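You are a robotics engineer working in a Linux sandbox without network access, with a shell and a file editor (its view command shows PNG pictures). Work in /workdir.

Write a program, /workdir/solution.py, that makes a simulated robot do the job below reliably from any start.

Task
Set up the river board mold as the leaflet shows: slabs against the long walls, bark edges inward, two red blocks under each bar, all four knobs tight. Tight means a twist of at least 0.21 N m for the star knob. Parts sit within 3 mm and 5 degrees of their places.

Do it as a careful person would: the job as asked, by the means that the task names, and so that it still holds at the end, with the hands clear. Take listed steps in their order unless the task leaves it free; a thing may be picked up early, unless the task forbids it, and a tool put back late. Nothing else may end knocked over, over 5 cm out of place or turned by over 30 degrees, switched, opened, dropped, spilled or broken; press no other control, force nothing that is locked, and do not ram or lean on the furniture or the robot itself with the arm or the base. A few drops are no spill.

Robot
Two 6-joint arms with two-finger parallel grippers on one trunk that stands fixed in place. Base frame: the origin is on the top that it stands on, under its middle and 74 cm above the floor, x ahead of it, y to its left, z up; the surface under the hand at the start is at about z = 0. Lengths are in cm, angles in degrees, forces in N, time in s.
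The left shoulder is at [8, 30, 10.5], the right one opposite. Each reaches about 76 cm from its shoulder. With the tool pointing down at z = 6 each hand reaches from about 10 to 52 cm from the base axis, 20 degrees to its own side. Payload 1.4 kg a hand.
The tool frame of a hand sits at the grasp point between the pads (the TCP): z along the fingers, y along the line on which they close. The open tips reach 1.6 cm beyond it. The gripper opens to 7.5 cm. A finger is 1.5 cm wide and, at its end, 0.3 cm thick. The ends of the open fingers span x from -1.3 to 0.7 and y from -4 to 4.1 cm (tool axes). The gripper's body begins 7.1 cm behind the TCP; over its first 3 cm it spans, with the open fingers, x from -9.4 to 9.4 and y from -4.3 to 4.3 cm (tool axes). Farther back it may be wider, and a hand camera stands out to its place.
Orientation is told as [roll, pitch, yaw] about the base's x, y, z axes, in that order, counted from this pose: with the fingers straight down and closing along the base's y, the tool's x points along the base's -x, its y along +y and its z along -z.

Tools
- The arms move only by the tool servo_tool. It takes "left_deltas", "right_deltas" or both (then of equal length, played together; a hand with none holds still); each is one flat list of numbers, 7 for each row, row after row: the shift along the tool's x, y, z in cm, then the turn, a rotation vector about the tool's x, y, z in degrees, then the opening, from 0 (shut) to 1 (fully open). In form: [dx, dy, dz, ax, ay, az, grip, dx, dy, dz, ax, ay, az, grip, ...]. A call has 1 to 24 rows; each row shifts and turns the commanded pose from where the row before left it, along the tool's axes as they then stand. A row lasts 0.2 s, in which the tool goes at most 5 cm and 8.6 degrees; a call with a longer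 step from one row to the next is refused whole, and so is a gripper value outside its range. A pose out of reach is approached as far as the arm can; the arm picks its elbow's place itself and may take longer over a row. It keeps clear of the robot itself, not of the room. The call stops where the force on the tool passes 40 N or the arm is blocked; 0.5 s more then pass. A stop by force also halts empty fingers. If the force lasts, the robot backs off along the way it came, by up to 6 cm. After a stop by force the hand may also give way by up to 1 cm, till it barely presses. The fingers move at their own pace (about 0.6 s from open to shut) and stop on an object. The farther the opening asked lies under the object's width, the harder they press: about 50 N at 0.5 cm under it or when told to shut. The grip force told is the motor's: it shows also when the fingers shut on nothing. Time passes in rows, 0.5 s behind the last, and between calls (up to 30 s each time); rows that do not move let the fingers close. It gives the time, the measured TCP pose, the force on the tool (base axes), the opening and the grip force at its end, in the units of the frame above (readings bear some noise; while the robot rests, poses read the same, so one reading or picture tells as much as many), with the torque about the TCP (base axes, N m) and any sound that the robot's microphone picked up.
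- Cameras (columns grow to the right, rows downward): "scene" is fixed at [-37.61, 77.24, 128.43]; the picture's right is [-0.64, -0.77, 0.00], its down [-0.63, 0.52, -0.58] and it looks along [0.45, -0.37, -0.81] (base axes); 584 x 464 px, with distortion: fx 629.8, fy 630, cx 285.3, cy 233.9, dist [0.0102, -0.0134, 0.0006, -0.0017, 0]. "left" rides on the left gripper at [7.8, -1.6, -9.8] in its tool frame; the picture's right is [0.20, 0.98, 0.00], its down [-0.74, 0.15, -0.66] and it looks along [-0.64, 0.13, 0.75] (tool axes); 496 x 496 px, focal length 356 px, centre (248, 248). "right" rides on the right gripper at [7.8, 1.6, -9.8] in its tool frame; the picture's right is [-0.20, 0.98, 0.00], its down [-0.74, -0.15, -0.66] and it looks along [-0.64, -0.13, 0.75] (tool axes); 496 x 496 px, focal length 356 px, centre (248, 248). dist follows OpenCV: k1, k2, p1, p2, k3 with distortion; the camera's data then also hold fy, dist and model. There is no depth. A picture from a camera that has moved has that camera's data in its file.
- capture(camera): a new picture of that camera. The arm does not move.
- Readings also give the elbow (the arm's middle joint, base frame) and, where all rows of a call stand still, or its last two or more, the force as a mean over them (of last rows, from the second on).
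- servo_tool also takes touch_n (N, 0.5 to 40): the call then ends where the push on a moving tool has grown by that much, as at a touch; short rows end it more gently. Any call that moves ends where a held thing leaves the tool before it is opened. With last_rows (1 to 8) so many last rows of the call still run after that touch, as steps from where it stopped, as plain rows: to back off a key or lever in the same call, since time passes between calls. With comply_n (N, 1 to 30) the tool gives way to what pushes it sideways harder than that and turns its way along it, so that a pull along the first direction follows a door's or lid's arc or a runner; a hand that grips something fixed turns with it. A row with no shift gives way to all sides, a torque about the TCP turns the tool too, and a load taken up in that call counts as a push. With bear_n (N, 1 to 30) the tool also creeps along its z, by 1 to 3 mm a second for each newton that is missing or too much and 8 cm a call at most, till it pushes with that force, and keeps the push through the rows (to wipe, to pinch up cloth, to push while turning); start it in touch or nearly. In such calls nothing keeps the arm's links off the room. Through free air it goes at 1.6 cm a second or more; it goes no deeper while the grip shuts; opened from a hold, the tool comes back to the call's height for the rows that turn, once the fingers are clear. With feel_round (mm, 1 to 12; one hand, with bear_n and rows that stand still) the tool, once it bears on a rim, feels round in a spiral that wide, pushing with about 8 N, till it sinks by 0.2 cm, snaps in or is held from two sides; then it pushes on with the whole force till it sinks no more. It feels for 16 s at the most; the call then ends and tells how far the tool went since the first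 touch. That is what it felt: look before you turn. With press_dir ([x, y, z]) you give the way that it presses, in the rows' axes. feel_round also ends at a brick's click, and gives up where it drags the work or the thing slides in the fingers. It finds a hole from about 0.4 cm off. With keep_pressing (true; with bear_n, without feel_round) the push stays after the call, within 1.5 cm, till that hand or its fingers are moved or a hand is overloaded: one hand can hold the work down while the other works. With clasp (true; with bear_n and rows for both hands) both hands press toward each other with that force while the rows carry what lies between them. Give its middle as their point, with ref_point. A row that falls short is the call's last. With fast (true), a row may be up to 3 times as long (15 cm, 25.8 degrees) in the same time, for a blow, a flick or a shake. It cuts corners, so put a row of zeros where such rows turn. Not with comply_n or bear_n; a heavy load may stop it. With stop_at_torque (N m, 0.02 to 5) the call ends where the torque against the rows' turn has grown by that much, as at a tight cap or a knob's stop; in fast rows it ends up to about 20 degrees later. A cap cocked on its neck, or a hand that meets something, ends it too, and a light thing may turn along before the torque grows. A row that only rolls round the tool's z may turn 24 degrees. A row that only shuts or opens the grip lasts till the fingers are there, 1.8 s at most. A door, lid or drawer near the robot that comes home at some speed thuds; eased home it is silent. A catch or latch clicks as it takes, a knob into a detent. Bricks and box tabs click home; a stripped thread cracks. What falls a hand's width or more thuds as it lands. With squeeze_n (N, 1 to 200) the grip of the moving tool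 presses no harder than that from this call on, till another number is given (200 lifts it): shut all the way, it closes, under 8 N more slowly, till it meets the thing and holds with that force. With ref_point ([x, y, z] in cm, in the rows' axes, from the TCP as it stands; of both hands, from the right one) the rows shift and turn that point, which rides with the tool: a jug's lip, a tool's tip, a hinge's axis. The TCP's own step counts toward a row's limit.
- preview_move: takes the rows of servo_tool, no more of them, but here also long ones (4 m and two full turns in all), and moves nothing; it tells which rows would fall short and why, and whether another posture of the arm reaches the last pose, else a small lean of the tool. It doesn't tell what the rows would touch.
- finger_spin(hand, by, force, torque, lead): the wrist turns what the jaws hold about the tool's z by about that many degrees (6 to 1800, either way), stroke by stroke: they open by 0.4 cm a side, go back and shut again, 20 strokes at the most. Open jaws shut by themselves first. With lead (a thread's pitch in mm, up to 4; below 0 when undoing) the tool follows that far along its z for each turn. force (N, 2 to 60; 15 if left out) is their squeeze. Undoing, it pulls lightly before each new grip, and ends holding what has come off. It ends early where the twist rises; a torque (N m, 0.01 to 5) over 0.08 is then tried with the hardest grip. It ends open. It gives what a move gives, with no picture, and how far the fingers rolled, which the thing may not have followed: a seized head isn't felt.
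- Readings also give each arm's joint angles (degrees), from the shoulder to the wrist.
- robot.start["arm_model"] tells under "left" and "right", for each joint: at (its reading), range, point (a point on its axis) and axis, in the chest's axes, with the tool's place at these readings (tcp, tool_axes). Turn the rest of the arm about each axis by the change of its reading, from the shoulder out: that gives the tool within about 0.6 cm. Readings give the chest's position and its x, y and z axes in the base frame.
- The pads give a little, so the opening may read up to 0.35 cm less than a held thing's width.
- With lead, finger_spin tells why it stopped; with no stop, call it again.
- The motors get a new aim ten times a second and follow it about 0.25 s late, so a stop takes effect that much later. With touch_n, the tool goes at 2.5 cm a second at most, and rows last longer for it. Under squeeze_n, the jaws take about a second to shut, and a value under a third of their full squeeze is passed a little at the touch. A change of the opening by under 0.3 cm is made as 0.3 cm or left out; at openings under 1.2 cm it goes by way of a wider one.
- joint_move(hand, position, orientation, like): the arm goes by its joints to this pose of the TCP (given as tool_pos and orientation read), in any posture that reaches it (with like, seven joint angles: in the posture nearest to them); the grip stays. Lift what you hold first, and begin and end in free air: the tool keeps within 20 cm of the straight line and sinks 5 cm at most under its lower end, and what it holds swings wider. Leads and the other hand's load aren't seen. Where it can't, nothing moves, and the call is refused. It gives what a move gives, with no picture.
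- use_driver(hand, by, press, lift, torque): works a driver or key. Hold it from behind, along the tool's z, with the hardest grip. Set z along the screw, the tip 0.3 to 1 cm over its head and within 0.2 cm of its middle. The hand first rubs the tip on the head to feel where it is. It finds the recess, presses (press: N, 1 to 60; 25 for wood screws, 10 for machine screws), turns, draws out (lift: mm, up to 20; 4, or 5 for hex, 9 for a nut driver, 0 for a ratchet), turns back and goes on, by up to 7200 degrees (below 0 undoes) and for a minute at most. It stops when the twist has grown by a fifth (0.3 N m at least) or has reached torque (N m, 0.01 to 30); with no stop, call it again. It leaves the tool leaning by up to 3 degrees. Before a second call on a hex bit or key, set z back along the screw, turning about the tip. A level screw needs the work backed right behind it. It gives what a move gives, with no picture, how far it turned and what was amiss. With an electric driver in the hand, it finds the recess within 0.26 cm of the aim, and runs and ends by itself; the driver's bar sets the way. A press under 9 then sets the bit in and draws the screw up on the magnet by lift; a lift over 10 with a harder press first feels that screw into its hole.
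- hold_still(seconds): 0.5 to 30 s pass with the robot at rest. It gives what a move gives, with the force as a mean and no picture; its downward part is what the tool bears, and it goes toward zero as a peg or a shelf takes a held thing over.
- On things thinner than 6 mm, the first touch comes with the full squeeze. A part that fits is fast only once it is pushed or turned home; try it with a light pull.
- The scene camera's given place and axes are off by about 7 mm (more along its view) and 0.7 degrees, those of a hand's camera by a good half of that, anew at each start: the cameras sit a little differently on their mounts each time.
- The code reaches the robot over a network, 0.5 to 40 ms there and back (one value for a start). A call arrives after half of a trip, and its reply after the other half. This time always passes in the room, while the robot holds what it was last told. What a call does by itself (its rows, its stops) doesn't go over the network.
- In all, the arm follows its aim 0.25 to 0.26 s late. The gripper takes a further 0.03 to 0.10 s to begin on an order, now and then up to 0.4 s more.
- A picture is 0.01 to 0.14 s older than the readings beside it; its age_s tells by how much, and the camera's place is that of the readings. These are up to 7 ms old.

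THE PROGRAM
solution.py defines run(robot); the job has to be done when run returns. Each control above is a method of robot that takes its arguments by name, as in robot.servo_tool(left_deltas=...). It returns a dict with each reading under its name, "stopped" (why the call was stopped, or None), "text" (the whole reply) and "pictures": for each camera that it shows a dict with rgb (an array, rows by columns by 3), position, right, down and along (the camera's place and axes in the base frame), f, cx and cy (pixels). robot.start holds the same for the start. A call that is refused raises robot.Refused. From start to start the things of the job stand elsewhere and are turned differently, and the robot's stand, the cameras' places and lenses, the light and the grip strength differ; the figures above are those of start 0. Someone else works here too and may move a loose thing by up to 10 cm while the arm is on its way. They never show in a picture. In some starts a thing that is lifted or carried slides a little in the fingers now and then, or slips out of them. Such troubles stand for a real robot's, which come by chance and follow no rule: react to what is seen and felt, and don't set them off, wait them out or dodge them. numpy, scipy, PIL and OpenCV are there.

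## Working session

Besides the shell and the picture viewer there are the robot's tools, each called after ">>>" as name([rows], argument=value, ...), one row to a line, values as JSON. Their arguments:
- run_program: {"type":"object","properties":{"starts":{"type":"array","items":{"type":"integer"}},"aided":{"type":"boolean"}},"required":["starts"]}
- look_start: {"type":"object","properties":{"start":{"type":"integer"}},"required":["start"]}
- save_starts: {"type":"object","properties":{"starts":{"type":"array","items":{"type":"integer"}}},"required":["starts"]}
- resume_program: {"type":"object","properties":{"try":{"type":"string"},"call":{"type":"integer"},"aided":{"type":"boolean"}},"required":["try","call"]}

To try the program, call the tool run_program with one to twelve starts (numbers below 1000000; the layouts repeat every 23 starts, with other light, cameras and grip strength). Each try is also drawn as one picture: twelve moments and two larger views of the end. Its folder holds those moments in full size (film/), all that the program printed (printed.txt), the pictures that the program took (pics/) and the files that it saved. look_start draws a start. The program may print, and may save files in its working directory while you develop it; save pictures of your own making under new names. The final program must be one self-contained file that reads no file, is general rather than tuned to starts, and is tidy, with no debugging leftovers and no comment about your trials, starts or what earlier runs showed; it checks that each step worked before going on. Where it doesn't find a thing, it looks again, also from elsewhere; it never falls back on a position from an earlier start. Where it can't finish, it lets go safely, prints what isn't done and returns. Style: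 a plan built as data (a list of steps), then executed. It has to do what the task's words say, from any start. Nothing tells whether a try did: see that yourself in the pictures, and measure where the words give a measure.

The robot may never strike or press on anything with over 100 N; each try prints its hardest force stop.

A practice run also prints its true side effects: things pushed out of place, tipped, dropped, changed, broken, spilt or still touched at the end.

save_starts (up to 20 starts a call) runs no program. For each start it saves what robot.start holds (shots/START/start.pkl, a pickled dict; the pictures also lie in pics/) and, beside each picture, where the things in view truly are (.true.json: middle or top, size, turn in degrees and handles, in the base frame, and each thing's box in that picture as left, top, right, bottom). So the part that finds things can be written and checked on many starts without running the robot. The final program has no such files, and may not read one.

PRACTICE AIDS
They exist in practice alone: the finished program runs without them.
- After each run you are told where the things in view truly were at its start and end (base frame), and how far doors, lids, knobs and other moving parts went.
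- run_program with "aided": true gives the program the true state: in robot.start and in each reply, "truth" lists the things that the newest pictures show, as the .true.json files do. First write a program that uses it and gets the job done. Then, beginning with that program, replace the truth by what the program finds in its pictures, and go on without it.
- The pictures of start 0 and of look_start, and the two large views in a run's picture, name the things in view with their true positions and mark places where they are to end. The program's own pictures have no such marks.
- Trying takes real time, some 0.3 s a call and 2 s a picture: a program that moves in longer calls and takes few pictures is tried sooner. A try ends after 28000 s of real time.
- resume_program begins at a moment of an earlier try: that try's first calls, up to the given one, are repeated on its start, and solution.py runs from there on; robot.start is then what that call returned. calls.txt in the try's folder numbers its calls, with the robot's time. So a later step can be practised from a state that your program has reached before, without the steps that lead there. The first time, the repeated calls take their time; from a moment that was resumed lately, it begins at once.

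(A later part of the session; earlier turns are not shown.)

```bash
cd /workdir; sed -n 28,56p src/p3*.py; cat src/p4*.py src/p5*.py
```

```text
             "walnut slab": wood & (light < 1.15) | dark, "maple slab": wood & (light > 0.95),
             "block": (red > 0.45) & (blue > -0.55), "knob": dark & grey, "white": grey & (light > 1.2)}
    return {name: mask.astype(np.uint8) for name, mask in masks.items()}


class View:
    """One picture of a hand's camera, with the reading of its arm."""

    def __init__(self, picture, reading):
        self.reading, self.rgb = reading, picture["rgb"]
        self.f, self.centre = picture["f"], np.array([picture["cx"], picture["cy"]]) - 0.5
        axes = np.array([picture["right"], picture["down"], picture["along"]]).T
        self.told = frame(Rotation.from_matrix(axes).as_matrix(), picture["position"])
        self.tone = cv2.GaussianBlur(np.sqrt(self.rgb.astype(np.float32) + 10), (0, 0), 0.6)
        self.clear = np.ones(self.rgb.shape[:2], np.uint8)
        self.colours = colour_masks(self.rgb)

    def project(self, camera, points):
        local = carry(inverse(camera), points)
        return local[..., :2] / np.maximum(local[..., 2:], 0.5) * self.f + self.centre

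    def paint(self, image, camera, points, value):
        pixels = np.clip(self.project(camera, points), -3000, 3000)
        cv2.fillConvexPoly(image, cv2.convexHull(np.round(pixels).astype(np.int32)), value)

    def sample(self, image, pixels, outside=0):
        pixels = pixels.astype(np.float32)
        return cv2.remap(image, pixels[..., 0], pixels[..., 1], cv2.INTER_LINEAR, borderValue=outside)

# ---------------------------------------------------------------- finding the parts and what else stands about

CELL = 0.35
FLAT = np.r_[0, 0, 0.03, rad(0.1), rad(0.1), 0]


def lying(shift, angle):
    """The spread of the pose of a part that lies flat."""
    return FLAT + [shift, shift, 0, 0, 0, angle]


def stencils(shape, yaw):
    """Weights for the inside of a part's footprint and for a rim round it, in which its ends count more."""
    half = (shape.high - shape.low) / 2
    steps = CELL * np.arange(-int((np.linalg.norm(half) + 2) / CELL), int((np.linalg.norm(half) + 2) / CELL) + 1)
    local = np.abs(np.dstack(np.meshgrid(steps, steps)) @ pose(yaw=yaw)[:2, :2])
    beyond = np.linalg.norm(local, axis=2) - half[1] if shape.round else np.max(local - half, axis=2)
    margin = min(0.6, 0.1 + 0.2 * half[1])
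    core = beyond < -margin
    rim = (beyond > margin) * (beyond < margin + 0.8) * (1 + 3 * (local[..., 0] > half[0]) * (not shape.round))
    return core / core.sum(), rim / rim.sum()


def unexplained(world, view, skip=None):
    """The part of a picture that neither the gripper nor a known part takes up."""
    free, camera = view.clear.copy(), world.camera(view)
    for part in world.in_view(view):
        for prism in part.shape.prisms if part is not skip else ():
            corners = [(*corner, z) for corner in prism.outline for z in (prism.bottom, prism.top)]
            view.paint(free, camera, carry(world.place(part, view.reading), corners), 0)
    return free


def vacant(world, view, part):
    """Whether a picture shows bare table where a part is taken to lie."""
    shape = part.shape
    core = shape.points[(shape.points[:, 2] == shape.height) & (shape.owner == 0)] * [0.7, 0.5, 1]
    pixels = view.project(world.camera(view), carry(world.place(part), core))[None]
    seen = view.sample(view.clear, pixels) > 0
    return seen.mean() > 0.5 and view.sample(view.colours["table"], pixels)[seen].mean() > 0.6


def candidates(world, view, part, centre, radius, least):
    """Poses on the table near a point at which a part's colour fills its outline and the table shows round it."""
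    shape, camera = part.shape, world.camera(view)
    steps = np.arange(-radius - shape.high[0] - 2, radius + shape.high[0] + 2, CELL)
    xs, ys = np.meshgrid(centre[0] + steps, centre[1] + steps)
    top, foot = (view.project(camera, np.dstack([xs, ys, 0 * xs + z])) for z in (shape.height, 0.1))
    seen = view.sample(unexplained(world, view, part), top).astype(np.float32)
    table = np.maximum(*(view.sample(view.colours["table"], pixels) for pixels in (top, foot))).astype(np.float32)
    filled = view.sample(view.colours[part.kind], top) * (1 - table)
    if np.sum(filled * seen) * CELL ** 2 < 0.4 * np.prod(shape.high - shape.low):
        return []
    evidence = seen * (filled - 0.5), seen * (table - 0.5)
    yaws = [0.0] if shape.round else np.linspace(0, np.pi, 45, endpoint=False)
    scores = [sum(cv2.filter2D(image, -1, kernel, borderType=cv2.BORDER_CONSTANT)
                  for image, kernel in zip(evidence, stencils(shape, yaw))) for yaw in yaws]
    best, turned = np.max(scores, axis=0), np.argmax(scores, axis=0)
    best[np.hypot(xs - centre[0], ys - centre[1]) > radius] = 0
    best = cv2.GaussianBlur(best, (3, 3), 0.5)
    found = []
    while len(found) < 4 and best.max() > least:
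        at = np.unravel_index(best.argmax(), best.shape)
        found.append(pose(xs[at], ys[at], yaw=yaws[turned[at]]))
        local = carry(inverse(found[-1]), np.dstack([xs, ys, 0 * xs]))
        best[np.all(np.abs(local[..., :2]) < 2 * shape.high, axis=2)] = 0
    return found


def discover(world, view, part, least, centre=None, radius=38.0):
    """Looks for a part all over a picture, or near a point. Tells whether it was found."""
    centre = world.camera(view)[:2, 3] if centre is None else centre
    turns = {2 * np.pi: (0, np.pi), np.pi / 3: (0, np.pi / 6)}.get(part.shape.period, (0,))
    spread = lying(0.6, rad(10 if part.kind == "knob" else 2.5))
    return any(world.choose(view, part, [T @ pose(yaw=yaw) for yaw in turns], spread, least=0.7)
               for T in candidates(world, view, part, centre, radius, least - 0.25 * (part is world.base)))


def rediscover(world, view, part, centre=None, radius=38.0):
    """Like discover, for a part that may have fallen over."""
    before = part.form
    for part.form in part.forms:
        if discover(world, view, part, 0.62, centre, radius):
            return True
    part.form = before
    return False


class Room:
    """A map of the table: where it is bare, and where things stand that are not of the kit."""

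    ORIGIN, SIZE, STEP = np.array([-20.0, -65.0]), (360, 220), 0.5
    LOW, TALL = 2.5, 10.6

    def __init__(self):
        rows, columns = np.indices(self.SIZE)
        self.grid = self.ORIGIN + self.STEP * np.dstack([columns, rows])
        self.bare, self.covered, self.white, self.seen = np.zeros((4, *self.SIZE))
        self.gaps = {}

    def add(self, world, view):
        camera, free = world.camera(view), unexplained(world, view)
        low, high = (view.project(camera, np.dstack([self.grid, np.full(self.SIZE, z)])) for z in (0.0, self.TALL - 0.4))
        near = np.linalg.norm(self.grid - camera[:2, 3], axis=2) < 1.3 * camera[2, 3]
        table, shown = view.sample(view.colours["table"], low), view.sample(cv2.erode(free, None, iterations=3), low)
        self.bare += near * shown * table
        self.covered += near * shown * (1 - table)
        self.seen += near * view.sample(free, high)
        self.white += near * view.sample(free * view.colours["white"], high)

    def finish(self, world):
        """Flat things only hide the table. Tall ones, the paint jars and the leaflet, are white at a jar's height."""
        def tidy(mask, width):
            disc = cv2.getStructuringElement(cv2.MORPH_ELLIPSE, (width, width))
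            return cv2.morphologyEx(mask.astype(np.uint8), cv2.MORPH_OPEN, disc)

        for part in world.parts:
            if part.known and part.parent is None:
                local = carry(inverse(world.place(part)), np.dstack([self.grid, np.zeros(self.SIZE)]))[..., :2]
                self.bare += 100 * np.all((local > part.shape.low - 0.8) & (local < part.shape.high + 0.8), axis=2)
        low = tidy((self.covered > 0) & (self.bare == 0), 5)
        tall = tidy((self.covered >= self.bare) & (self.white > 0.7 * self.seen), 7) * cv2.dilate(low, None, iterations=9)
        self.gaps = {height: self.STEP * (cv2.distanceTransform(1 - mask, cv2.DIST_L2, 5) - 1)
                     for height, mask in ((self.LOW, low), (self.TALL, tall))}

    def cells(self, points):
        columns, rows = np.rint((points[:, :2] - self.ORIGIN) / self.STEP).astype(int).T
        return np.clip(rows, 0, self.SIZE[0] - 1), np.clip(columns, 0, self.SIZE[1] - 1)


# ---------------------------------------------------------------- moving an arm

ROW_SHIFT, ROW_TURN, ROWS_A_CALL = 3.5, rad(8), 24
DITHER = rad([1.0, 1.5, -1.5, 1.9, 1.9, 2.4])
DEAD_BAND, MOST_SAG = rad(0.4), rad(1.2)
FULL_SQUEEZE, LIGHT_SQUEEZE = 200, 4


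class Trouble(Exception):
    """A step did not go as planned."""


class Arm:
    """One arm. Its aim is the commanded pose, in the terms of the readings; all other poses are true ones."""

    def __init__(self, robot, hand, world):
        self.robot, self.hand, self.world = robot, hand, world
        self.chain = Chain(robot.start, hand)
        self.reading = Reading(robot.start, hand, self.chain)
        self.aim, self.opening, self.held, self.grasp = self.reading.tool, FULLY_OPEN, None, None

    def tool(self):
        return self.world.tool(self.reading)

    def truly(self, q):
        T, points, axes = self.chain.forward(q)
        return self.world.arm_error(self.hand, points, axes, self.world.x) @ T

    def reckon(self, T):
        """What is read when the tool is at T: the pose, the joint angles and the room that they leave."""
        read, (q, room) = T, self.chain.solve(T)
        for _ in range(2 if room > -0.3 else 0):
            error = self.world.arm_error(self.hand, *self.chain.forward(q)[1:], self.world.x)
            read = inverse(error) @ T @ inverse(pose(*self.world.x[self.world.glance]))
            q, room = self.chain.solve(read, q)
        return read, q, room

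    def lifted(self, q, height):
        """A posture with the hand higher: straight up as far as it reaches, then by tipping the whole arm back."""
        T = self.chain.forward(q)[0]
        for share in (1, 0.66, 0.33):
            higher, room = self.chain.solve(raised(T, share * height), q)
            if room > rad(2) and higher[2] > rad(8):
                break
        else:
            higher, share = q, 0
        return higher - [0, min(0.5, (1 - share) * height / np.linalg.norm(T[:2, 3] - self.chain.foot)), 0, 0, 0, 0]

    def note(self, reply):
        self.reading = Reading(reply, self.hand, self.chain)
        if reply["stopped"]:
            self.aim = self.reading.tool
        return reply["stopped"]

    def play(self, aims, pace=ROW_SHIFT, **options):
        """Leads the aim through these poses, and returns why it was stopped, if it was."""
        poses = [self.aim]
        for aim in aims:
            last = poses[-1]
            distance, angle = apart(last, aim)
            count = int(max(distance / pace, angle / ROW_TURN)) + 1
            poses += [blend(last, aim, (i + 1) / count) for i in range(count)]
        for first in range(0, len(poses) - 1, ROWS_A_CALL):
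            chunk, rows = poses[first:first + ROWS_A_CALL + 1], []
            for before, after in zip(chunk, chunk[1:]):
                step = inverse(before) @ after
                rows += [*step[:3, 3], *np.degrees(turn_vector(step[:3, :3])), self.opening / FULLY_OPEN]
            self.aim = chunk[-1]
            stop = self.note(self.robot.servo_tool(**{self.hand + "_deltas": [float(v) for v in rows]}, **options))
            if stop:
                return stop
        return None

    def joint_path(self, postures):
        """Postures in short steps, from that of the aim through the given ones."""
        path = [self.chain.solve(self.aim, self.reading.q)[0]]
        for q in postures:
            last = path[-1]
            count = int(np.max(np.abs(q - last) / rad([4, 3.5, 4, 6, 6, 6.5]))) + 1
            path += [last + (q - last) * (i + 1) / count for i in range(count)]
        return path

    def go(self, aims, pace=ROW_SHIFT, **options):
        stop = self.play(aims, pace, **options)
        if stop:
            raise Trouble(f"the {self.hand} arm was stopped: {stop}")

    def swing(self, postures):
        """Goes through free air. What the joints then miss beyond their friction is taken out of later aims."""
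        self.go([self.chain.forward(q)[0] for q in self.joint_path(postures)[1:]])
        miss = postures[-1] - self.chain.solve(self.reading.tool, self.reading.q)[0]
        excess = np.clip(miss - np.clip(miss, -2 * DEAD_BAND, 2 * DEAD_BAND), -MOST_SAG, MOST_SAG)
        print('   excess',np.degrees(excess)) if np.abs(excess).max()>0.005 else 0  #DEV
        self.aim = self.chain.forward(postures[-1] - excess)[0]

    def lift(self, height):
        self.swing([self.lifted(self.joint_path([])[0], height)])

    def glide(self, T, pace=1.5):
        """Takes the tool to a pose along a straight line."""
        self.go([self.reckon(T)[0]], pace)

    def shaken(self, aims, sizes):
        """The aims with a to and fro of all joints laid over them, which frees the joints from their friction."""
        q = self.chain.solve(aims[0], self.reading.q)[0]
        back = inverse(self.chain.forward(q)[0])
        return [aim @ back @ self.chain.forward(q + size * DITHER)[0] for aim, size in zip(aims, sizes)]

    def settle(self, T, within=0.1, touching=False):
        """Brings the tool to rest at a pose, till the readings agree with it. Returns the distance that is left.

        Each joint's aim leads by what its friction holds back. A miss that lasts is put down to sag, which later
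        aims allow for as well, unless the tool may be touching something.
        """
        wanted, goal, _ = self.reckon(T)
        sag = np.zeros(6)
        for again in range(9):
            q = self.chain.solve(self.reading.tool, self.reading.q)[0]
            lead = DEAD_BAND * np.clip((goal - q) / rad(0.2), -1, 1)
            if again:
                sag = np.clip(sag + np.clip(0.5 * (goal - q), -DEAD_BAND, DEAD_BAND), -MOST_SAG, MOST_SAG)
            stations = [q, goal] if apart(wanted, self.reading.tool)[0] > 0.7 else [goal]
            self.go([self.chain.forward(station + lead + sag)[0] for station in stations], 0.8)
            distance, angle = apart(wanted, self.reading.tool)
            print('   settle %s %s' % (10*(self.reading.tool-wanted)[:3,3], np.degrees(turn_vector(self.reading.tool[:3,:3]@wanted[:3,:3].T))))  #DEV
            if distance + 6 * angle < within * (1 + 0.05 * again ** 2) or again > 2 and distance > 0.6:
                break
        if distance < 0.25 and not touching:
            self.aim = self.chain.forward(goal + lead)[0]
        return distance

    def grip(self, opening, squeeze=FULL_SQUEEZE):
        self.opening = opening
        self.go([self.aim], squeeze_n=squeeze)

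    def holds(self, part):
        return abs(self.reading.opening - part.handling.width) < 0.36

    def picture(self):
        view = View(self.robot.capture(camera=self.hand)["pictures"][self.hand], self.reading)
        self.world.open(view)
        return view
```

```bash
cd /workdir; cat src/p6*.py src/p8*.py
```

```text
# ---------------------------------------------------------------- choosing grasps, stopovers and paths

# The robot's own camera pole and the feet of its arms: x, y, radius, height.
POSTS = ((0, 0, 5.0, 80), (6, 30, 4.8, 13.5), (6, -30, 4.8, 13.5))
PITCHES = rad([0, -12, -22, -30, -36, 15, 28])
HOVER = 0.5

# Shares of a path's way and of its wrist roll: rolling all along, or only in the middle of the way.
STAGES = ([(0, 0), (1, 1)], [(0, 0), (0.3, 0), (0.7, 1), (1, 1)])

# A way to take a part: the tool's pose in the part's frame before and after the fingers shut, and their opening.
Take = namedtuple("Take", "arm approach grasp opening worth")


def alike(part, T):
    """The poses that are as good as T, by the part's symmetry."""
    return [T @ pose(yaw=yaw) for yaw in np.arange(0, 2 * np.pi - 0.01, part.shape.period or np.pi / 6)]


def grasps(part, pitch):
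    handling = part.handling
    height = handling.tip + 0.55 * np.cos(pitch) + 0.6 * abs(np.sin(pitch))
    spins = np.arange(0, 2 * np.pi - 0.01, min(np.pi, part.shape.period or np.pi / 6))
    return [pose(*handling.middle, height, 0, pitch, spin) @ DOWN @ pose(z=0.55 - FINGER_TIP) for spin in spins]


def rolled(part, grasp, roll):
    """A grasp tipped about a thin part's length. The part tips with it as the fingers shut."""
    pivot = part.handling.tip + 1.0
    return pose(z=pivot + 1.2 * abs(np.sin(roll)), roll=roll) @ pose(z=-pivot) @ grasp


def drawn_back(T):
    """A leaning tool's pose, drawn back along the table."""
    return pose(*-3.5 * T[:2, 2]) @ T


class Planner:
    """Judges poses and paths against the arms' reach and against all that stands on the table."""

    def __init__(self, world, room, arms):
        self.world, self.room, self.arms = world, room, arms
        self.missed = []

    def clearance(self, points, radii=0.0, skip=None):
        """The least gap between these balls and anything but the table and the part to be skipped."""
        z, cells = points[:, 2], self.room.cells(points)
        columns = [(gaps[cells], height) for height, gaps in self.room.gaps.items()]
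        columns += [(np.hypot(points[:, 0] - x, points[:, 1] - y) - radius, height) for x, y, radius, height in POSTS]
        gaps = [np.maximum(beside, z - height) for beside, height in columns]
        for part in self.world.parts:
            if part.known and part is not skip and not isinstance(part.parent, str):
                local = carry(inverse(self.world.place(part)), points)
                if np.hypot(local[:, 0], local[:, 1]).min() < part.shape.high[0] + 9:
                    gaps += [np.maximum(low - local, local - high).max(axis=1) for low, high in part.shape.blocks]
        return np.min(np.array(gaps) - radii)

    def hand_clearance(self, arm, T, opening, skip=None):
        points, radii = gripper_balls(arm.hand, round(opening, 1))
        return self.clearance(carry(T, points), radii, skip)

    def ease(self, arm, T, opening, part):
        """How freely the hand can be at T and lift from there: 2 at best, 0 if it cannot."""
        _, q, room = arm.reckon(T)
        if room < rad(2) or not rad(10) < q[2] < rad(148):
            return 0
        if any(hand == arm.hand and np.dot(apart(T, tool), (1, 4)) < 1.5 for hand, tool in self.missed):
            return 0
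        gap = min(self.hand_clearance(arm, at, opening, part) for at in (raised(T, 0.5), arm.truly(arm.lifted(q, 3))))
        spare = arm.chain.limits[5, 1] - abs(q[5])
        return (gap > 0.2) * (min(gap / 1.5, 1) + min(room / rad(7), spare / rad(20), 1))

    def take_ease(self, arm, part, T):
        """The ease of taking a part with the tool at T, and the opening for it."""
        width = part.handling.width
        return max((self.ease(arm, T, opening, part) * worth, opening)
                   for opening, worth in ((min(width + 3.0, FULLY_OPEN), 1.0), (width + 1.6, 0.75)))

    def seat_ease(self, part, grasp, seat):
        """The ease of bringing a part so held down onto its seat, and the best of the like poses there."""
        handling, arm = part.handling, self.arms["left"]
        best = (0, seat)
        for goal in alike(part, seat):
            T = self.world.place(self.world.base) @ goal @ grasp
            if arm.reckon(raised(T, handling.ledges[0] + HOVER + 0.2))[2] > rad(1.5):
                best = max(best, (self.ease(arm, T, handling.width + 0.6, part), goal), key=lambda option: option[0])
        return best

    def stroke(self, part, seat):
        """The longest turn that the hand can give a knob on this seat: the tool's first pose over it, and the angle."""
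        arm, centre = self.arms["left"], self.world.place(self.world.base) @ seat
        yaws = arm.chain.bearing(centre[:2, 3]) - heading(centre) + rad(np.arange(120, -121, -15))
        tools = [pose(z=0.3, yaw=yaw) @ grasps(part, 0)[0] for yaw in yaws]
        eases = np.array([self.ease(arm, centre @ T, FULLY_OPEN, part) for T in tools])
        eases *= [arm.reckon(raised(centre @ T, HANDLING["knob"].ledges[0] + HOVER))[2] > rad(1.5) for T in tools]
        for steps in (12, 8, 4):
            ease, first = max((eases[i:i + steps + 1].min(), i) for i in range(len(tools) - steps))
            if ease:
                return tools[first], rad(15 * steps)
        raise Trouble("the hand has no room to turn a knob")

    def stopovers(self, part, now):
        """Free places on the table in easy reach of the left arm, the nearest to a pose first."""
        foot = self.arms["left"].chain.foot
        yaws = [0.0] if part.shape.round else heading(now) + np.arange(12) * np.pi / 6
        spots = [pose(*(foot + radius * np.array([np.cos(bearing), np.sin(bearing)])), yaw=yaw)
                 for radius in (25, 29, 33, 37, 41) for bearing in rad(np.arange(-84, 91, 6)) for yaw in yaws]
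        spots.sort(key=lambda T: np.dot(apart(T, now), (1, 6)) + 0.6 * abs(np.linalg.norm(T[:2, 3] - foot) - 33))
        points = part.shape.points[part.shape.points[:, 2] == part.shape.height][::2] * [1, 1, 0]
        for T in spots:
            outline = carry(T, points)
            known = self.room.bare[self.room.cells(outline)] > 0
            if known.mean() > 0.8 and self.clearance(outline, skip=part) > (3.0 if part.shape.round else 2.0):
                yield T

    def takes(self, part):
        """The ways to take a part from where it lies, the best first."""
        now, found = self.world.place(part), []
        for rolls in ([0], rad([-12, 12]), rad([-22, 22])) if part.form == "end wall" else ([0],):
            for roll, pitch, arm in itertools.product(rolls, PITCHES, self.arms.values()):
                for grasp in grasps(part, pitch):
                    approach = rolled(part, grasp, roll)
                    ease, opening = self.take_ease(arm, part, now @ approach)
                    found += [Take(arm, approach, grasp, opening, ease - 2 * abs(pitch))] if ease else []
            if found:
                break
        return sorted(found, key=lambda take: -take.worth)

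    def tumble(self, part):
        """A take of a part that lies on its side, and a pose on the table from which it falls upright."""
        half, takes = part.shape.high[1], self.takes(part)
        tips = [pose(y=-side * half) @ hinge(np.array([0, side * half, 0]), np.eye(3)[0], -side * TIPPING[part.form])
                for side in (-1, 1)]
        for wanted in (1.7, 0.6) if takes else ():
            for spot, take, tip in itertools.product(self.stopovers(part, self.world.place(part)), takes[:2], tips):
                T = spot @ tip @ take.grasp
                if all(self.ease(take.arm, at, part.handling.width + 0.5, part) > wanted for at in (T, drawn_back(T))):
                    return take, spot @ tip
        raise Trouble(f"no way to stand the {part.kind} up was found")

    def route(self, part, seats):
        """The next carry of a part: a take, and either the number of one of these seats or a stopover on the table."""
        left, takes = self.arms["left"], self.takes(part)
        steepest = np.cos(rad(5 if part.kind == "knob" else 25))
        for take in takes:
            if take.arm is left and -take.grasp[2, 2] > steepest and take.worth > min(0.6, takes[0].worth - 0.3):
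                ease, index = max((self.seat_ease(part, take.grasp, seat)[0], i) for i, seat in enumerate(seats))
                if ease:
                    return take, index, None
        finals = [grasp for grasp in grasps(part, 0) if any(self.seat_ease(part, grasp, seat)[0] for seat in seats)]
        for wanted in (1.6, 0.01) if takes and finals else ():
            for spot in self.stopovers(part, self.world.place(part)):
                if any(self.take_ease(left, part, spot @ grasp)[0] > wanted for grasp in finals):
                    for take, goal in itertools.product(takes[:3], alike(part, spot)):
                        if self.ease(take.arm, goal @ take.grasp, take.opening, part) > wanted:
                            return take, None, goal
        raise Trouble(f"no way to carry the {part.kind} was found")

    def path(self, arm, goal):
        """The postures through which an arm gets to the goal posture with room round its hand and load."""
        points, radii = gripper_balls(arm.hand, round(arm.opening, 1))
        if arm.held:
            load = carry(DOWN @ pose(*self.world.x[arm.held.slot]), arm.held.shape.points[::3])
            points, radii = np.r_[points, load], np.r_[radii, np.zeros(len(load))]
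        options, ends = [], (arm.joint_path([])[0], goal)
        heights = [arm.truly(q)[2, 3] for q in ends]
        levels = [level for level in (0, 9, 11, 13, 15.5, 18, 21, 25, 30) if level == 0 or level > min(heights)]
        for stages, level in itertools.product(STAGES, levels):
            first, last = (arm.lifted(q, max(0, level - height)) for q, height in zip(ends, heights))
            postures = [first + (last - first) * np.r_[[way] * 5, roll] for way, roll in stages] + [goal]
            clouds = [carry(arm.truly(q), points) for q in arm.joint_path(postures)]
            gaps = np.array([min(self.clearance(cloud, radii), np.min(cloud[:, 2] - radii) - 2.5) for cloud in clouds])
            ramps = [gaps[end] + 0.25 * np.array([np.abs(cloud - clouds[end]).max() for cloud in clouds]) for end in (0, -1)]
            shortfalls = np.maximum(np.minimum(2.2, np.minimum(*ramps)) - gaps, 0)
            if shortfalls.max() < 0.3:
                return postures
            options.append((np.sum(shortfalls ** 2), postures))
        print('  tight path %.2f'%min(o[0] for o in options))  #DEV
        return min(options, key=lambda option: option[0])[1]


# ---------------------------------------------------------------- the plan

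# A step seats parts of these kinds: one skill gets a held part onto a seat, the other finishes and checks it.
Step = namedtuple("Step", "name kinds seats place finish")
ACROSS = np.pi / 2
TRIES = 5

PLAN = [
    Step("long walls over the studs", ["long wall"],
         [pose(yaw=side) @ pose(0, STUD_Y, PLATE_TOP) for side in (0, np.pi)], Workshop.fit, Workshop.check),
    Step("end walls in the slots", ["end wall"],
         [pose(x, 0, PLATE_TOP, yaw=ACROSS) for x in (-SLOT_X, SLOT_X)], Workshop.fit, Workshop.check),
    Step("slabs against the long walls", ["walnut slab", "maple slab"],
         [pose(yaw=side) @ pose(0, WALL_FACE - SLAB_BACK - SLAB_GAP, PLATE_TOP) for side in (0, np.pi)],
         Workshop.lay_slab, Workshop.push_home),
    Step("blocks on the slabs", ["block"],
         [pose(x, y, SLAB_TOP) for x in (-STUD_X, STUD_X) for y in (-BLOCK_Y, BLOCK_Y)], Workshop.lay_block, Workshop.check),
    Step("bars over the studs", ["bar"],
         [pose(x, 0, WALL_TOP, yaw=ACROSS) for x in (-STUD_X, STUD_X)], Workshop.fit, Workshop.check),
    Step("knobs tight", ["knob"],
         [pose(x, y, BAR_TOP) for x in (-STUD_X, STUD_X) for y in (-STUD_Y, STUD_Y)], Workshop.start_thread, Workshop.tighten),
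]


def carry_out(shop, step):
    """Seats the parts of one step, the nearest first, and tries again after a trouble. Tells whether all sit."""
    parts = [part for part in shop.world.parts if part.kind in step.kinds]
    failures = dict.fromkeys(parts, 0)
    while not all(part.done for part in parts):
        checkpoint(shop)  #DEV
        part = min((part for part in parts if not part.done), key=lambda part: (failures[part], shop.remoteness(part)))
        if failures[part] == TRIES:
            return False
        try:
            if part.seat is None:
                free = [i for i in range(len(step.seats)) if all(other.seat != i for other in parts)]
                index = free[shop.fetch(part, [step.seats[i] for i in free])]
                step.place(shop, part, step.seats[index])
                part.seat = index
            step.finish(shop, part, step.seats[part.seat])
            part.done = True
        except (Trouble, shop.robot.Refused) as trouble:
            print(f"Trouble with the {part.kind}: {trouble}")
            failures[part] += 1
            checkpoint(shop,'trouble')  #DEV
            shop.recover()
    return True


def run(robot):
    np.set_printoptions(precision=2,suppress=True,linewidth=200)  #DEV
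    shop, steps = Workshop(robot), list(PLAN)
    try:
        shop.survey()
        while steps and carry_out(shop, steps[0]):
            steps.pop(0)
        shop.park()
    except (Trouble, robot.Refused) as trouble:
        print("Trouble:", trouble)
        shop.recover()
    print("Not done: " + "; ".join(step.name for step in steps) if steps else "The mold is set up.")
    FINAL(shop)  #DEV
```

```bash
cd /workdir; sed -n 1,270p src/p7*.py
```

```text
# ---------------------------------------------------------------- the work

KIT = ["base"] + ["long wall"] * 2 + ["walnut slab", "maple slab"] + ["end wall", "bar"] * 2 + ["block", "knob"] * 4


def vantage(swing, reach, side):
    """A posture from which a hand's camera looks steeply down, to the inner (1) or outer (-1) side of its arm."""
    shoulder, elbow, wrist, tilt = {"near": (-28, 102, 82, 22), "middle": (-10, 88, 81, 22), "far": (10, 66, 78, 27)}[reach]
    return rad([swing, shoulder, elbow, wrist, 90 - side * tilt, side * 104])


VANTAGES = {
    "left": [vantage(0, "near", -1), vantage(-20, "near", -1), vantage(-70, "near", -1), vantage(-55, "middle", -1),
             vantage(-60, "far", -1), vantage(-40, "far", -1), vantage(-20, "far", -1), vantage(-70, "far", 1),
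             vantage(-90, "near", 1), vantage(-45, "near", 1), vantage(5, "middle", 1), vantage(60, "far", 1)],
    "right": [vantage(70, "far", -1), vantage(45, "middle", -1), vantage(60, "far", 1), vantage(40, "middle", 1),
              vantage(45, "near", 1), vantage(20, "middle", 1), vantage(15, "near", 1), vantage(-15, "near", 1)]}
PARKED = {"left": vantage(-25, "near", 1), "right": vantage(-30, "near", -1)}

STILL = np.r_[0.03, 0.03, 0, 0, 0, rad(0.1)]
IN_HAND = np.r_[0.3, 0.1, 0.2, rad([1.5, 2.5, 1.5])]
SLIDES = (0.25 * IN_HAND, IN_HAND, IN_HAND * [3, 1, 4, 1, 4, 1])
SEATED = np.r_[0.12, 0.12, 0.12, rad([0.7, 0.7, 1.0])]

# The reach of the strokes with which a part feels for its way, and each try's direction and shift to the side.
SWEEP = 1.1
SWEEPS = [(rad(angle), aside) for angle, aside in
          ((0, 0), (45, 0), (0, 0.3), (180, 0.3), (135, 0), (90, 0.3), (270, 0.3), (180, 0))]

# A slab is laid off its wall by a finger's room. Its way down leads one end and then the other past the end walls.
SLAB_GAP, SLAB_TILT = 1.35, rad(4)
SLAB_WAY = ((0.35, 4.3), (0.35, 3.0), (-0.15, 3.0), (-0.15, 1.6))
KNOB_TORQUE, TWIST_STEP, THREAD = 0.3, rad(7.5), 6 * 2 * np.pi


class Workshop:
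    """The two arms, what is known of the table, and the skills that the plan calls on."""

    def __init__(self, robot):
        self.robot, self.world, self.room = robot, World(KIT), Room()
        self.arms = {hand: Arm(robot, hand, self.world) for hand in ("left", "right")}
        self.left = self.arms["left"]
        self.planner = Planner(self.world, self.room, self.arms)

    # ---- looking

    def survey(self):
        """Finds the errors of arms and cameras, the parts, and what else stands on the table."""
        world, views = self.world, []
        for hand, arm in self.arms.items():
            world.match_fingers(View(self.robot.start["pictures"][hand], arm.reading))
            arm.swing([arm.lifted(arm.reading.q, 6), PARKED[hand] if hand == "right" else VANTAGES[hand][0]])
        for hand, arm in self.arms.items():
            for q in VANTAGES[hand]:
                arm.swing([q])
                views.append(arm.picture())
            arm.swing([PARKED[hand]])
        prior = world.P.copy()
        for view in views:
            self.read(view, least=0.8)
        world.P = prior
        for part in world.parts:
            world.loosen(part.slot, lying(2.0, rad(6)))
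        for view in views:
            self.read(view, least=0.62)
        for view in views:
            world.open(view)
            self.room.add(world, view)
        self.room.finish(world)
        print('survey',sum(p.known for p in world.parts),np.degrees(world.x[:6]))  #DEV

    def read(self, view, least):
        """Sets a picture right by the parts that are known, and looks for the others in it."""
        world = self.world
        world.open(view)
        known = world.in_view(view)
        share = world.match(view, known) if known else None
        absent = set()
        for part in world.parts if share is None or share > 0.45 else ():
            if part.known and part.parent is None and vacant(world, view, part):
                part.known = False
            if not part.known and part.kind not in absent and not discover(world, view, part, least):
                absent.add(part.kind)

    def seek(self, part):
        """Looks for a part from above, first where it was last and then all over the table."""
        world, last = self.world, self.world.place(part)[:2, 3]
        part.known = False
        looks = [(arm, q + [shift, 0, 0, 0, 0, 0], shift) for shift in (0, rad(-11))
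                 for hand, arm in self.arms.items() for q in VANTAGES[hand]]
        looks.sort(key=lambda look: np.linalg.norm(look[0].truly(look[1])[:2, 3] - last) - 200 * look[2])
        for arm, q, _ in looks:
            self.travel(arm, q)
            view = arm.picture()
            if rediscover(world, view, part):
                return self.room.finish(world)
        raise Trouble(f"the {part.kind} was not found")

    def sight_loose(self, arm, part):
        """Looks at a part that lies on the table."""
        world, view = self.world, arm.picture()
        if not (world.follow(view, [part], [lying(0.5, rad(2.5))], 0.7)
                or rediscover(world, view, part, world.place(part)[:2, 3], 13)):
            self.seek(part)

    def sight_held(self, arm, view, fresh=False):
        """Measures how a part that was just taken sits in the fingers, or whether it has slid since."""
        world, part = self.world, arm.held
        if not arm.holds(part):
            raise Trouble(f"the {part.kind} is not in the fingers")
        x, P = world.x.copy(), world.P.copy()
        if world.follow(view, [part], SLIDES, 0.65) is False:
            raise Trouble(f"the {part.kind} does not show in the fingers")
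        if not fresh and np.dot(apart(pose(*x[part.slot]), pose(*world.x[part.slot])), (1, part.shape.high[0])) < 0.2:
            world.x, world.P = x, P
        print('   held',np.r_[self.world.x[part.slot[:3]],np.degrees(self.world.x[part.slot[3:]])],arm.reading.opening)  #DEV

    def sight_mold(self, view):
        """Sets the picture right by the base and what is seated on it."""
        world = self.world
        parts = [world.base] + [part for part in world.parts if part.known and part.parent is world.base]
        if world.follow(view, parts, [STILL, lying(0.4, rad(1.5))], 0.55) is False:
            raise Trouble("the mold is not where it was")

    # ---- carrying

    def remoteness(self, part):
        """How far a part lies from the left arm."""
        return np.linalg.norm(self.world.place(part)[:2, 3] - self.left.chain.foot) if part.known else np.inf

    def park(self, but=None):
        for arm in self.arms.values():
            if arm is not but and np.abs(arm.reading.q - PARKED[arm.hand]).max() > 0.1:
                arm.swing(self.planner.path(arm, PARKED[arm.hand]))

    def travel(self, arm, q):
        """Takes an arm to a posture, with the other one out of its way."""
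        self.park(but=arm)
        arm.swing(self.planner.path(arm, q))

    def travel_over(self, arm, T, height):
        _, q, room = arm.reckon(T)
        if room < 0:
            raise Trouble(f"the {arm.hand} arm does not reach")
        self.travel(arm, arm.lifted(q, height))

    def grasp_of(self, arm):
        """The tool's pose in the frame of the part that it holds."""
        return inverse(DOWN @ pose(*self.world.x[arm.held.slot]))

    def pick(self, part, take):
        """Takes a part. Tells whether it did: not if it was moved meanwhile, or slid in the fingers."""
        world, arm = self.world, take.arm
        planned, form, height = world.place(part), part.form, part.shape.height + 1.3
        arm.opening = take.opening
        self.travel_over(arm, planned @ take.approach, height)
        here, on_table = arm.reading, part.parent is None
        self.sight_loose(arm, part)
        now = world.place(part)
        if part.shape.round:
            now = min(alike(part, now), key=lambda T: apart(T, planned)[1])
        distance, angle = apart(now, planned)
        print(' pick',part.form,arm.hand,numbers(now)[[0,1,5]],'moved %.2f %.1f'%(distance,np.degrees(angle)))  #DEV
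        T = now @ take.approach
        if arm.reading is not here or part.form != form or distance > 1.5 or angle > rad(15) or arm.reckon(T)[2] < rad(0.5):
            return False
        arm.settle(arm.truly(arm.lifted(arm.reckon(T)[1], height)), within=0.3)
        if arm.settle(T, within=0.15) < part.handling.tip + 0.2:
            arm.grip(0)
        else:
            self.planner.missed.append((arm.hand, T))
        if not arm.holds(part):
            print('MISSED',part.form,arm.reading.opening)  #DEV
            if arm.opening == 0:
                part.form = min(part.forms, key=lambda form: abs(HANDLING[form].width - arm.reading.opening))
            arm.grip(take.opening)
            arm.lift(height)
            return False
        arm.held, arm.grasp = part, take.grasp
        world.put(part, arm.hand, DOWN @ inverse(take.grasp), IN_HAND)
        arm.lift(2.5)
        self.sight_held(arm, arm.picture(), fresh=True)
        slid = inverse(take.grasp) @ self.grasp_of(arm)
        if on_table and (abs(slid[2, 3]) > 0.7 or slid[2, 2] < np.cos(rad(12))):
            print('SLID',part.kind,numbers(slid))  #DEV
            self.set_down(arm, now, take.opening)
        return arm.held is part

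    def let_go(self, arm, opening, parent, T, spread):
        """Opens the fingers on a part that rests at T."""
        part, arm.held = arm.held, None
        self.world.put(part, parent, T, spread)
        arm.aim = blend(arm.aim, arm.reading.tool, 0.5)
        arm.grip(0, LIGHT_SQUEEZE)
        arm.grip(opening, LIGHT_SQUEEZE)

    def set_down(self, arm, goal, opening):
        """Puts the held part on the table."""
        part, T = arm.held, goal @ self.grasp_of(arm)
        if apart(T, arm.tool())[0] > 3:
            self.travel_over(arm, T, 2.0)
            arm.settle(raised(T, 0.8), within=0.4)
        arm.glide(raised(T, -0.5), pace=0.3)
        x, y, *_, yaw = numbers(self.world.place(part, arm.reading))
        print(' set down',numbers(self.world.place(part, arm.reading)))  #DEV
        self.let_go(arm, opening, None, pose(x, y, yaw=yaw), lying(0.2, rad(1.5)))
        arm.lift(part.shape.height + 1.5)

    def stand_up(self, part):
        """Tips a fallen part over its edge, on a free place, and draws the fingers out from under it."""
        take, goal = self.planner.tumble(part)
        if self.pick(part, take):
            arm, T = take.arm, goal @ self.grasp_of(take.arm)
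            self.travel_over(arm, T, 2.0)
            arm.settle(raised(T, 0.8), within=0.3)
            arm.settle(raised(T, -0.15), within=0.3, touching=True)
            print(' tipped',numbers(inverse(goal)@self.world.place(part,arm.reading)),np.degrees(arm.reading.q),arm.reading.force)  #DEV
            self.let_go(arm, arm.reading.opening + 0.5, None, pose(*goal[:2, 3], yaw=heading(goal)), FLAT)
            arm.go([drawn_back(arm.aim)], pace=0.25)
            arm.lift(5.0)
            part.known = False

    def unload(self, arm):
        """Puts what a hand holds on a free place of the table. If the hand is empty, its part counts as lost."""
        part, world = arm.held, self.world
        arm.grip(0)
        if arm.reading.opening < 0.5:
            world.put(part, None, pose(*arm.tool()[:2, 3]), FLAT)
            arm.held, part.known = None, False
            return
        arm.lift(3.0)
        opening = min(arm.reading.opening + 2.5, FULLY_OPEN)
        for spot in self.planner.stopovers(part, world.place(part, arm.reading)):
            for goal in alike(part, spot):
                if self.planner.ease(arm, goal @ arm.grasp, opening, part) > 1:
                    world.put(part, arm.hand, DOWN @ inverse(arm.grasp), IN_HAND)
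                    return self.set_down(arm, goal, opening)
        raise Trouble(f"no place for the {part.kind} was found")

    def recover(self):
        """Empties both hands and draws them up."""
        for arm in self.arms.values():
            for _ in range(3):
                try:
                    if arm.held:
                        self.unload(arm)
                    if arm.tool()[2, 3] < 16:
                        arm.grip(min(arm.reading.opening + 1.2, FULLY_OPEN) if arm.opening == 0 else arm.opening)
                        arm.lift(6.0)
                    break
                except Trouble as trouble:
                    print("While clearing a hand:", trouble)

    def fetch(self, part, seats):
        """Gets a part into the left hand, held so that it can go on one of these seats. Returns its number."""
        self.planner.missed.clear()
        for _ in range(9):
            if not part.known:
                self.seek(part)
            if part.form != part.kind:
                self.stand_up(part)
                continue
            take, seat, stopover = self.planner.route(part, seats)
            if self.pick(part, take):
                if seat is not None:
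                    return seat
                self.set_down(take.arm, stopover, take.opening)
        raise Trouble(f"the {part.kind} could not be taken")

    # ---- seating
```

```bash
cd /workdir; sed -n 271,520p src/p7*.py
```

```text
    def tool_for(self, goal):
        """Where the tool has to be for the held part to be at this pose in the mold."""
        return self.world.place(self.world.base) @ goal @ self.grasp_of(self.left)

    def offset(self, part, goal):
        """How far a part is off a pose in the mold: the shift of its middle, and the worst miss of its two ends."""
        world = self.world
        T = inverse(world.place(world.base) @ goal) @ world.place(part, self.left.reading)
        ends = np.array([[-1, 0, 0], [1, 0, 0]]) * min(part.shape.high[0], STUD_Y) * (not part.shape.round)
        return T[:3, 3], np.abs(carry(T, ends) - ends).max(axis=0)

    def look_down(self):
        view = self.left.picture()
        self.sight_held(self.left, view)
        self.sight_mold(view)

    def align(self, goal, within, touching=False):
        """Brings the held part to a pose over the mold, by its pictures."""
        arm = self.left
        for _ in range(3):
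            arm.settle(self.tool_for(goal), touching=touching)
            self.look_down()
            shift, miss = self.offset(arm.held, goal)
            print('  align',10*shift,10*miss)  #DEV
            if miss[:2].max() < within:
                return

    def sink(self, goal, height):
        """Lowers the held part to a height over its seat with trembling joints. Returns the height that it gets to."""
        arm = self.left
        start, end = arm.aim, arm.reckon(self.tool_for(raised(goal, height)))[0]
        count = max(5, int(apart(start, end)[0] / 0.4))
        aims = [blend(start, end, (i + 1) / count) for i in range(count)] + [end] * 3
        rows = np.arange(len(aims))
        arm.go(arm.shaken(aims, 0.6 * (-1) ** rows * np.minimum(1, rows[::-1] / 4)))
        shift, miss = self.offset(arm.held, goal)
        print('  sink %.2f'%height,10*shift,10*miss,arm.reading.force)  #DEV
        return shift[2]

    def sweep(self, goal, height, angle, aside=0.0):
        """Drags the held part crosswise over what it has caught on, with a light push, so that it can drop past."""
        arm = self.left
        strokes = np.array([(0, 0), (0, 1), (0, -1), (0, 0), (1, 0), (-1, 0), (0, 0)]) * SWEEP + [aside, 0]
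        spots = [goal @ pose(*pose(yaw=angle)[:2, :2] @ stroke, height - 0.65) for stroke in strokes]
        arm.go([arm.reckon(self.tool_for(spot))[0] for spot in spots], pace=0.28)
        print('  sweep',10*self.offset(arm.held, goal)[0])  #DEV

    def insert(self, goal):
        """Leads the held part past its ledges and onto its seat. It never leans on one by more than a few newtons."""
        arm, ledges = self.left, self.left.held.handling.ledges
        height, sweeps = ledges[0] + HOVER, list(SWEEPS)
        self.align(raised(goal, height), within=0.08)
        arm.settle(self.tool_for(raised(goal, ledges[0] - 0.3)), within=0.2, touching=True)
        while sweeps:
            ledge = next((ledge for ledge in ledges if ledge < height + 0.7), 0)
            before, height = height, self.sink(goal, max(min(height, ledge) - 0.9, -0.55))
            if height < 0.3 or height < 0.45 and ledge == 0:
                return
            if height > before - 0.3:
                height = max(height, min((ledge for ledge in ledges if ledge > height - 0.7), default=0))
                self.align(raised(goal, height + HOVER), within=0.12)
                self.sweep(goal, height, *sweeps.pop(0))
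        raise Trouble(f"the {arm.held.kind} does not go in")

    def bring(self, part, seat):
        """Carries the held part to well over its seat, and returns the pose that it is to take there."""
        arm, entry = self.left, part.handling.ledges[0]
        ease, goal = self.planner.seat_ease(part, self.grasp_of(arm), seat)
        if not ease:
            raise Trouble(f"the {part.kind} cannot be seated as it is held")
        self.travel_over(arm, self.tool_for(raised(goal, entry + HOVER)), 1.5)
        self.look_down()
        return goal

    def release(self, goal):
        """Lets go of a seated part, as widely as there is room, and draws the fingers up."""
        arm, part = self.left, self.left.held
        openings = np.minimum(arm.reading.opening + np.array([3.4, 2.4, 1.5, 0.7]), FULLY_OPEN)
        roomy = (o for o in openings if self.planner.hand_clearance(arm, raised(arm.tool(), 0.5), o, part) > 0.4)
        self.let_go(arm, next(roomy, openings[-1]), self.world.base, goal, SEATED)
        arm.lift(max(3.0, part.handling.ledges[0] + 0.5))

    def fit(self, part, seat):
        """Lowers a wall or a bar onto its seat."""
        goal = self.bring(part, seat)
        self.insert(goal)
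        self.release(goal)

    def lay(self, goal):
        """Brings the held part exactly over its seat, all but touching it, and lets it go."""
        part, above = self.left.held, raised(goal, 0.06)
        self.align(above, within=0.08, touching=True)
        print('  laid',10*self.offset(part, goal)[0],TRU(self,part,goal))  #DEV
        if self.offset(part, above)[1].max() > 0.4:
            raise Trouble(f"the {part.kind} does not get down to its place")
        self.release(goal)

    def lay_block(self, part, seat):
        goal = self.bring(part, seat)
        self.align(raised(goal, HOVER), within=0.2)
        self.lay(goal)

    def lay_slab(self, part, seat):
        """Leads a slab between the end walls, first one end and then the other, and lays it down."""
        goal = self.bring(part, seat)
        way = [goal @ pose(x, 0, height, pitch=-SLAB_TILT) for x, height in SLAB_WAY]
        self.align(way[0], within=0.15)
        for T in way[1:]:
            self.left.settle(self.tool_for(T), within=0.2, touching=True)
        self.look_down()
        print('  between',10*self.offset(part, way[-1])[1])  #DEV
        if self.offset(part, way[-1])[1][2] > 0.4:
            raise Trouble(f"the {part.kind} has caught on an end wall")
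        self.lay(goal)

    # ---- checking

    def inspect(self, part, seat):
        """Looks at a part in the mold. Returns how far it is off its seat, like offset."""
        arm, world, expected = self.left, self.world, pose(*self.world.x[part.slot])
        goal = min(alike(part, seat), key=lambda T: apart(T, expected)[1])
        if apart(arm.tool(), world.place(part))[0] > 12:
            grasp = max(grasps(part, 0), key=lambda grasp: arm.reckon(world.place(part) @ grasp)[2])
            self.travel_over(arm, world.place(part) @ grasp, 4.0)
        arm.opening = FULLY_OPEN
        arm.lift(2.0)
        view = arm.picture()
        part.known = False
        self.sight_mold(view)
        flat = part.kind == "block" or "slab" in part.kind
        world.put(part, world.base, expected, 0)
        if not world.follow(view, [part], [lying(0.35, rad(1.5)), lying(0.9, rad(4))] if flat else [SEATED, 4 * SEATED], 0.6):
            part.known, part.seat = False, None
            raise Trouble(f"the {part.kind} does not show at its place")
        shift, miss = self.offset(part, goal)
        print(' INSPECT',part.kind,10*shift,10*miss,TRU(self,part,goal))  #DEV
        return shift, miss

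    def check(self, part, seat):
        """Makes sure that a part sits right. If it does not, it is to be taken and seated again."""
        shift, miss = self.inspect(part, seat)
        if np.linalg.norm(shift[:2]) > (0.2 if part.kind == "block" else 0.3) or miss[2] > 0.35:
            part.seat = None
            raise Trouble(f"the {part.kind} is off its place")

    def push(self, part, home):
        """Pushes a slab by its bark edge, with shut fingers, from where it lies to this pose against the wall."""
        arm, world, handling = self.left, self.world, part.handling
        bark = pose(handling.middle[0], SLAB_BACK - handling.width - 0.4, 0.6 + FINGER_TIP)
        start, end = world.place(part) @ bark, world.place(world.base) @ home @ bark
        spin = max((DOWN, pose(yaw=np.pi) @ DOWN), key=lambda T: arm.reckon(end @ T)[2] - apart(end @ T, arm.tool())[1])
        start = frame(end[:3, :3], start[:3, 3])
        arm.opening = 0
        self.travel_over(arm, start @ pose(y=-0.6) @ spin, 3.5)
        for height in (1.8, 0.0):
            arm.settle(start @ pose(0, -0.6, height) @ spin, within=0.2)
        for T in (start, end):
            arm.settle(T @ pose(y=0.25) @ spin, within=0.15, touching=True)
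        print('  push',numbers(inverse(end)@arm.tool())[:3],arm.reading.force)  #DEV
        arm.glide(end @ pose(y=-0.8) @ spin, pace=0.6)
        arm.lift(3.5)
        world.put(part, world.base, home, SEATED)

    def push_home(self, part, seat):
        """Pushes a slab till it lies against the long wall, midway between the end walls."""
        home = seat @ pose(y=SLAB_GAP)
        for _ in range(5):
            shift, _ = self.inspect(part, home)
            if abs(shift[0]) < 0.17 and shift[1] > -0.12:
                return
            self.push(part, home)
        if np.linalg.norm(self.inspect(part, home)[0]) > 0.3:
            raise Trouble(f"the {part.kind} does not lie against the wall")

    # ---- screwing

    def twist(self, stud, tool, angle, step):
        """Turns the tool clockwise about a stud. Returns the angle that it got through, and whether the twist stopped it."""
        arm, before = self.left, heading(self.left.reading.tool)
        aims = [arm.reckon(stud @ pose(yaw=-yaw) @ tool)[0] for yaw in np.arange(step, angle + 1e-6, step)]
        stop = arm.play(aims, stop_at_torque=KNOB_TORQUE)
        turned = wrap(before - heading(arm.reading.tool) - np.pi / 2) + np.pi / 2
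        print('  twist %.0f'%np.degrees(turned),10*(inverse(stud)@arm.tool())[:3,3],arm.reading.force,arm.reading.opening,stop)  #DEV
        return turned, bool(stop) and "torque" in stop

    def start_thread(self, part, seat):
        """Sets the held knob on its stud and turns it till it withstands a light pull."""
        arm, world, entry = self.left, self.world, part.handling.ledges[0]
        tool, angle = self.planner.stroke(part, seat)
        for way in rad([0, 45, 180, 225, 90, 135]):
            goal = seat @ pose(yaw=heading(tool) - heading(self.grasp_of(arm)))
            self.travel_over(arm, self.tool_for(raised(goal, entry + HOVER)), 0.5)
            self.look_down()
            self.align(raised(goal, entry + HOVER), within=0.07)
            arm.glide(self.tool_for(raised(goal, 0.5)), pace=0.2)
            if self.offset(part, goal)[0][2] > entry - 0.4:
                self.sweep(goal, entry - 0.2, way)
            arm.glide(self.tool_for(raised(goal, 0.2)), pace=0.2)
            print('  on stud',10*self.offset(part, goal)[0])  #DEV
            if np.linalg.norm(self.offset(part, goal)[0][:2]) < 0.5:
                part.turned, _ = self.twist(world.place(world.base) @ goal, raised(self.grasp_of(arm), 0.2), angle, TWIST_STEP)
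                low = arm.tool()
                arm.play([arm.reckon(raised(low, 1.8))[0]], pace=0.3)
                print('  pull',10*(arm.tool()-low)[:3,3],arm.reading.force)  #DEV
                if arm.tool()[2, 3] - low[2, 3] < 0.6:
                    arm.play([arm.reckon(low)[0]])
                    return self.let_go(arm, FULLY_OPEN, world.base, seat, SEATED)
            arm.lift(1.5)
        raise Trouble("the knob does not take to its thread")

    def regrip(self, stud, tool):
        """Opens the fingers round a knob, turns back and takes the knob again."""
        arm = self.left
        arm.grip(FULLY_OPEN)
        if apart(arm.tool(), stud @ tool)[0] > 1.5:
            self.travel_over(arm, stud @ tool, 3.0)
            self.sight_mold(arm.picture())
        back = wrap(heading(stud @ tool) - heading(arm.tool()) - np.pi / 2) + np.pi / 2
        yaws = np.linspace(back, 0, int(abs(back) / TWIST_STEP) + 1, endpoint=False)[1:]
        arm.go([arm.reckon(stud @ pose(z=0.6, yaw=-yaw) @ tool)[0] for yaw in yaws])
        arm.settle(stud @ tool, within=0.4)
        arm.grip(0)
        if abs(arm.reading.opening - HANDLING["knob"].width) > 0.6:
            raise Trouble("the fingers have missed the knob")

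    def tighten(self, part, seat):
        """Runs a knob down, stroke by stroke, till the twist has stopped the hand twice in a row."""
        arm, world = self.left, self.world
        tool, angle = self.planner.stroke(part, seat)
        while part.turned < 2 * THREAD:
            stud = world.place(world.base) @ seat
            self.regrip(stud, tool)
            turned, stopped = self.twist(stud, tool, angle, TWIST_STEP)
            part.turned += turned
            if stopped and self.twist(stud, pose(yaw=-turned) @ tool, rad(16), rad(2))[1]:
                break
        else:
            raise Trouble("the knob does not get tight")
        print(' TIGHT %.0f'%np.degrees(part.turned))  #DEV
        goal = seat @ pose(yaw=heading(inverse(stud) @ arm.tool() @ DOWN))
        world.put(part, world.base, goal, SEATED)
        arm.grip(FULLY_OPEN)
        arm.lift(3.0)
        if part.turned < 0.8 * THREAD and self.inspect(part, goal)[0][2] > 0.3:
            raise Trouble("the knob is stuck above its bar")
```

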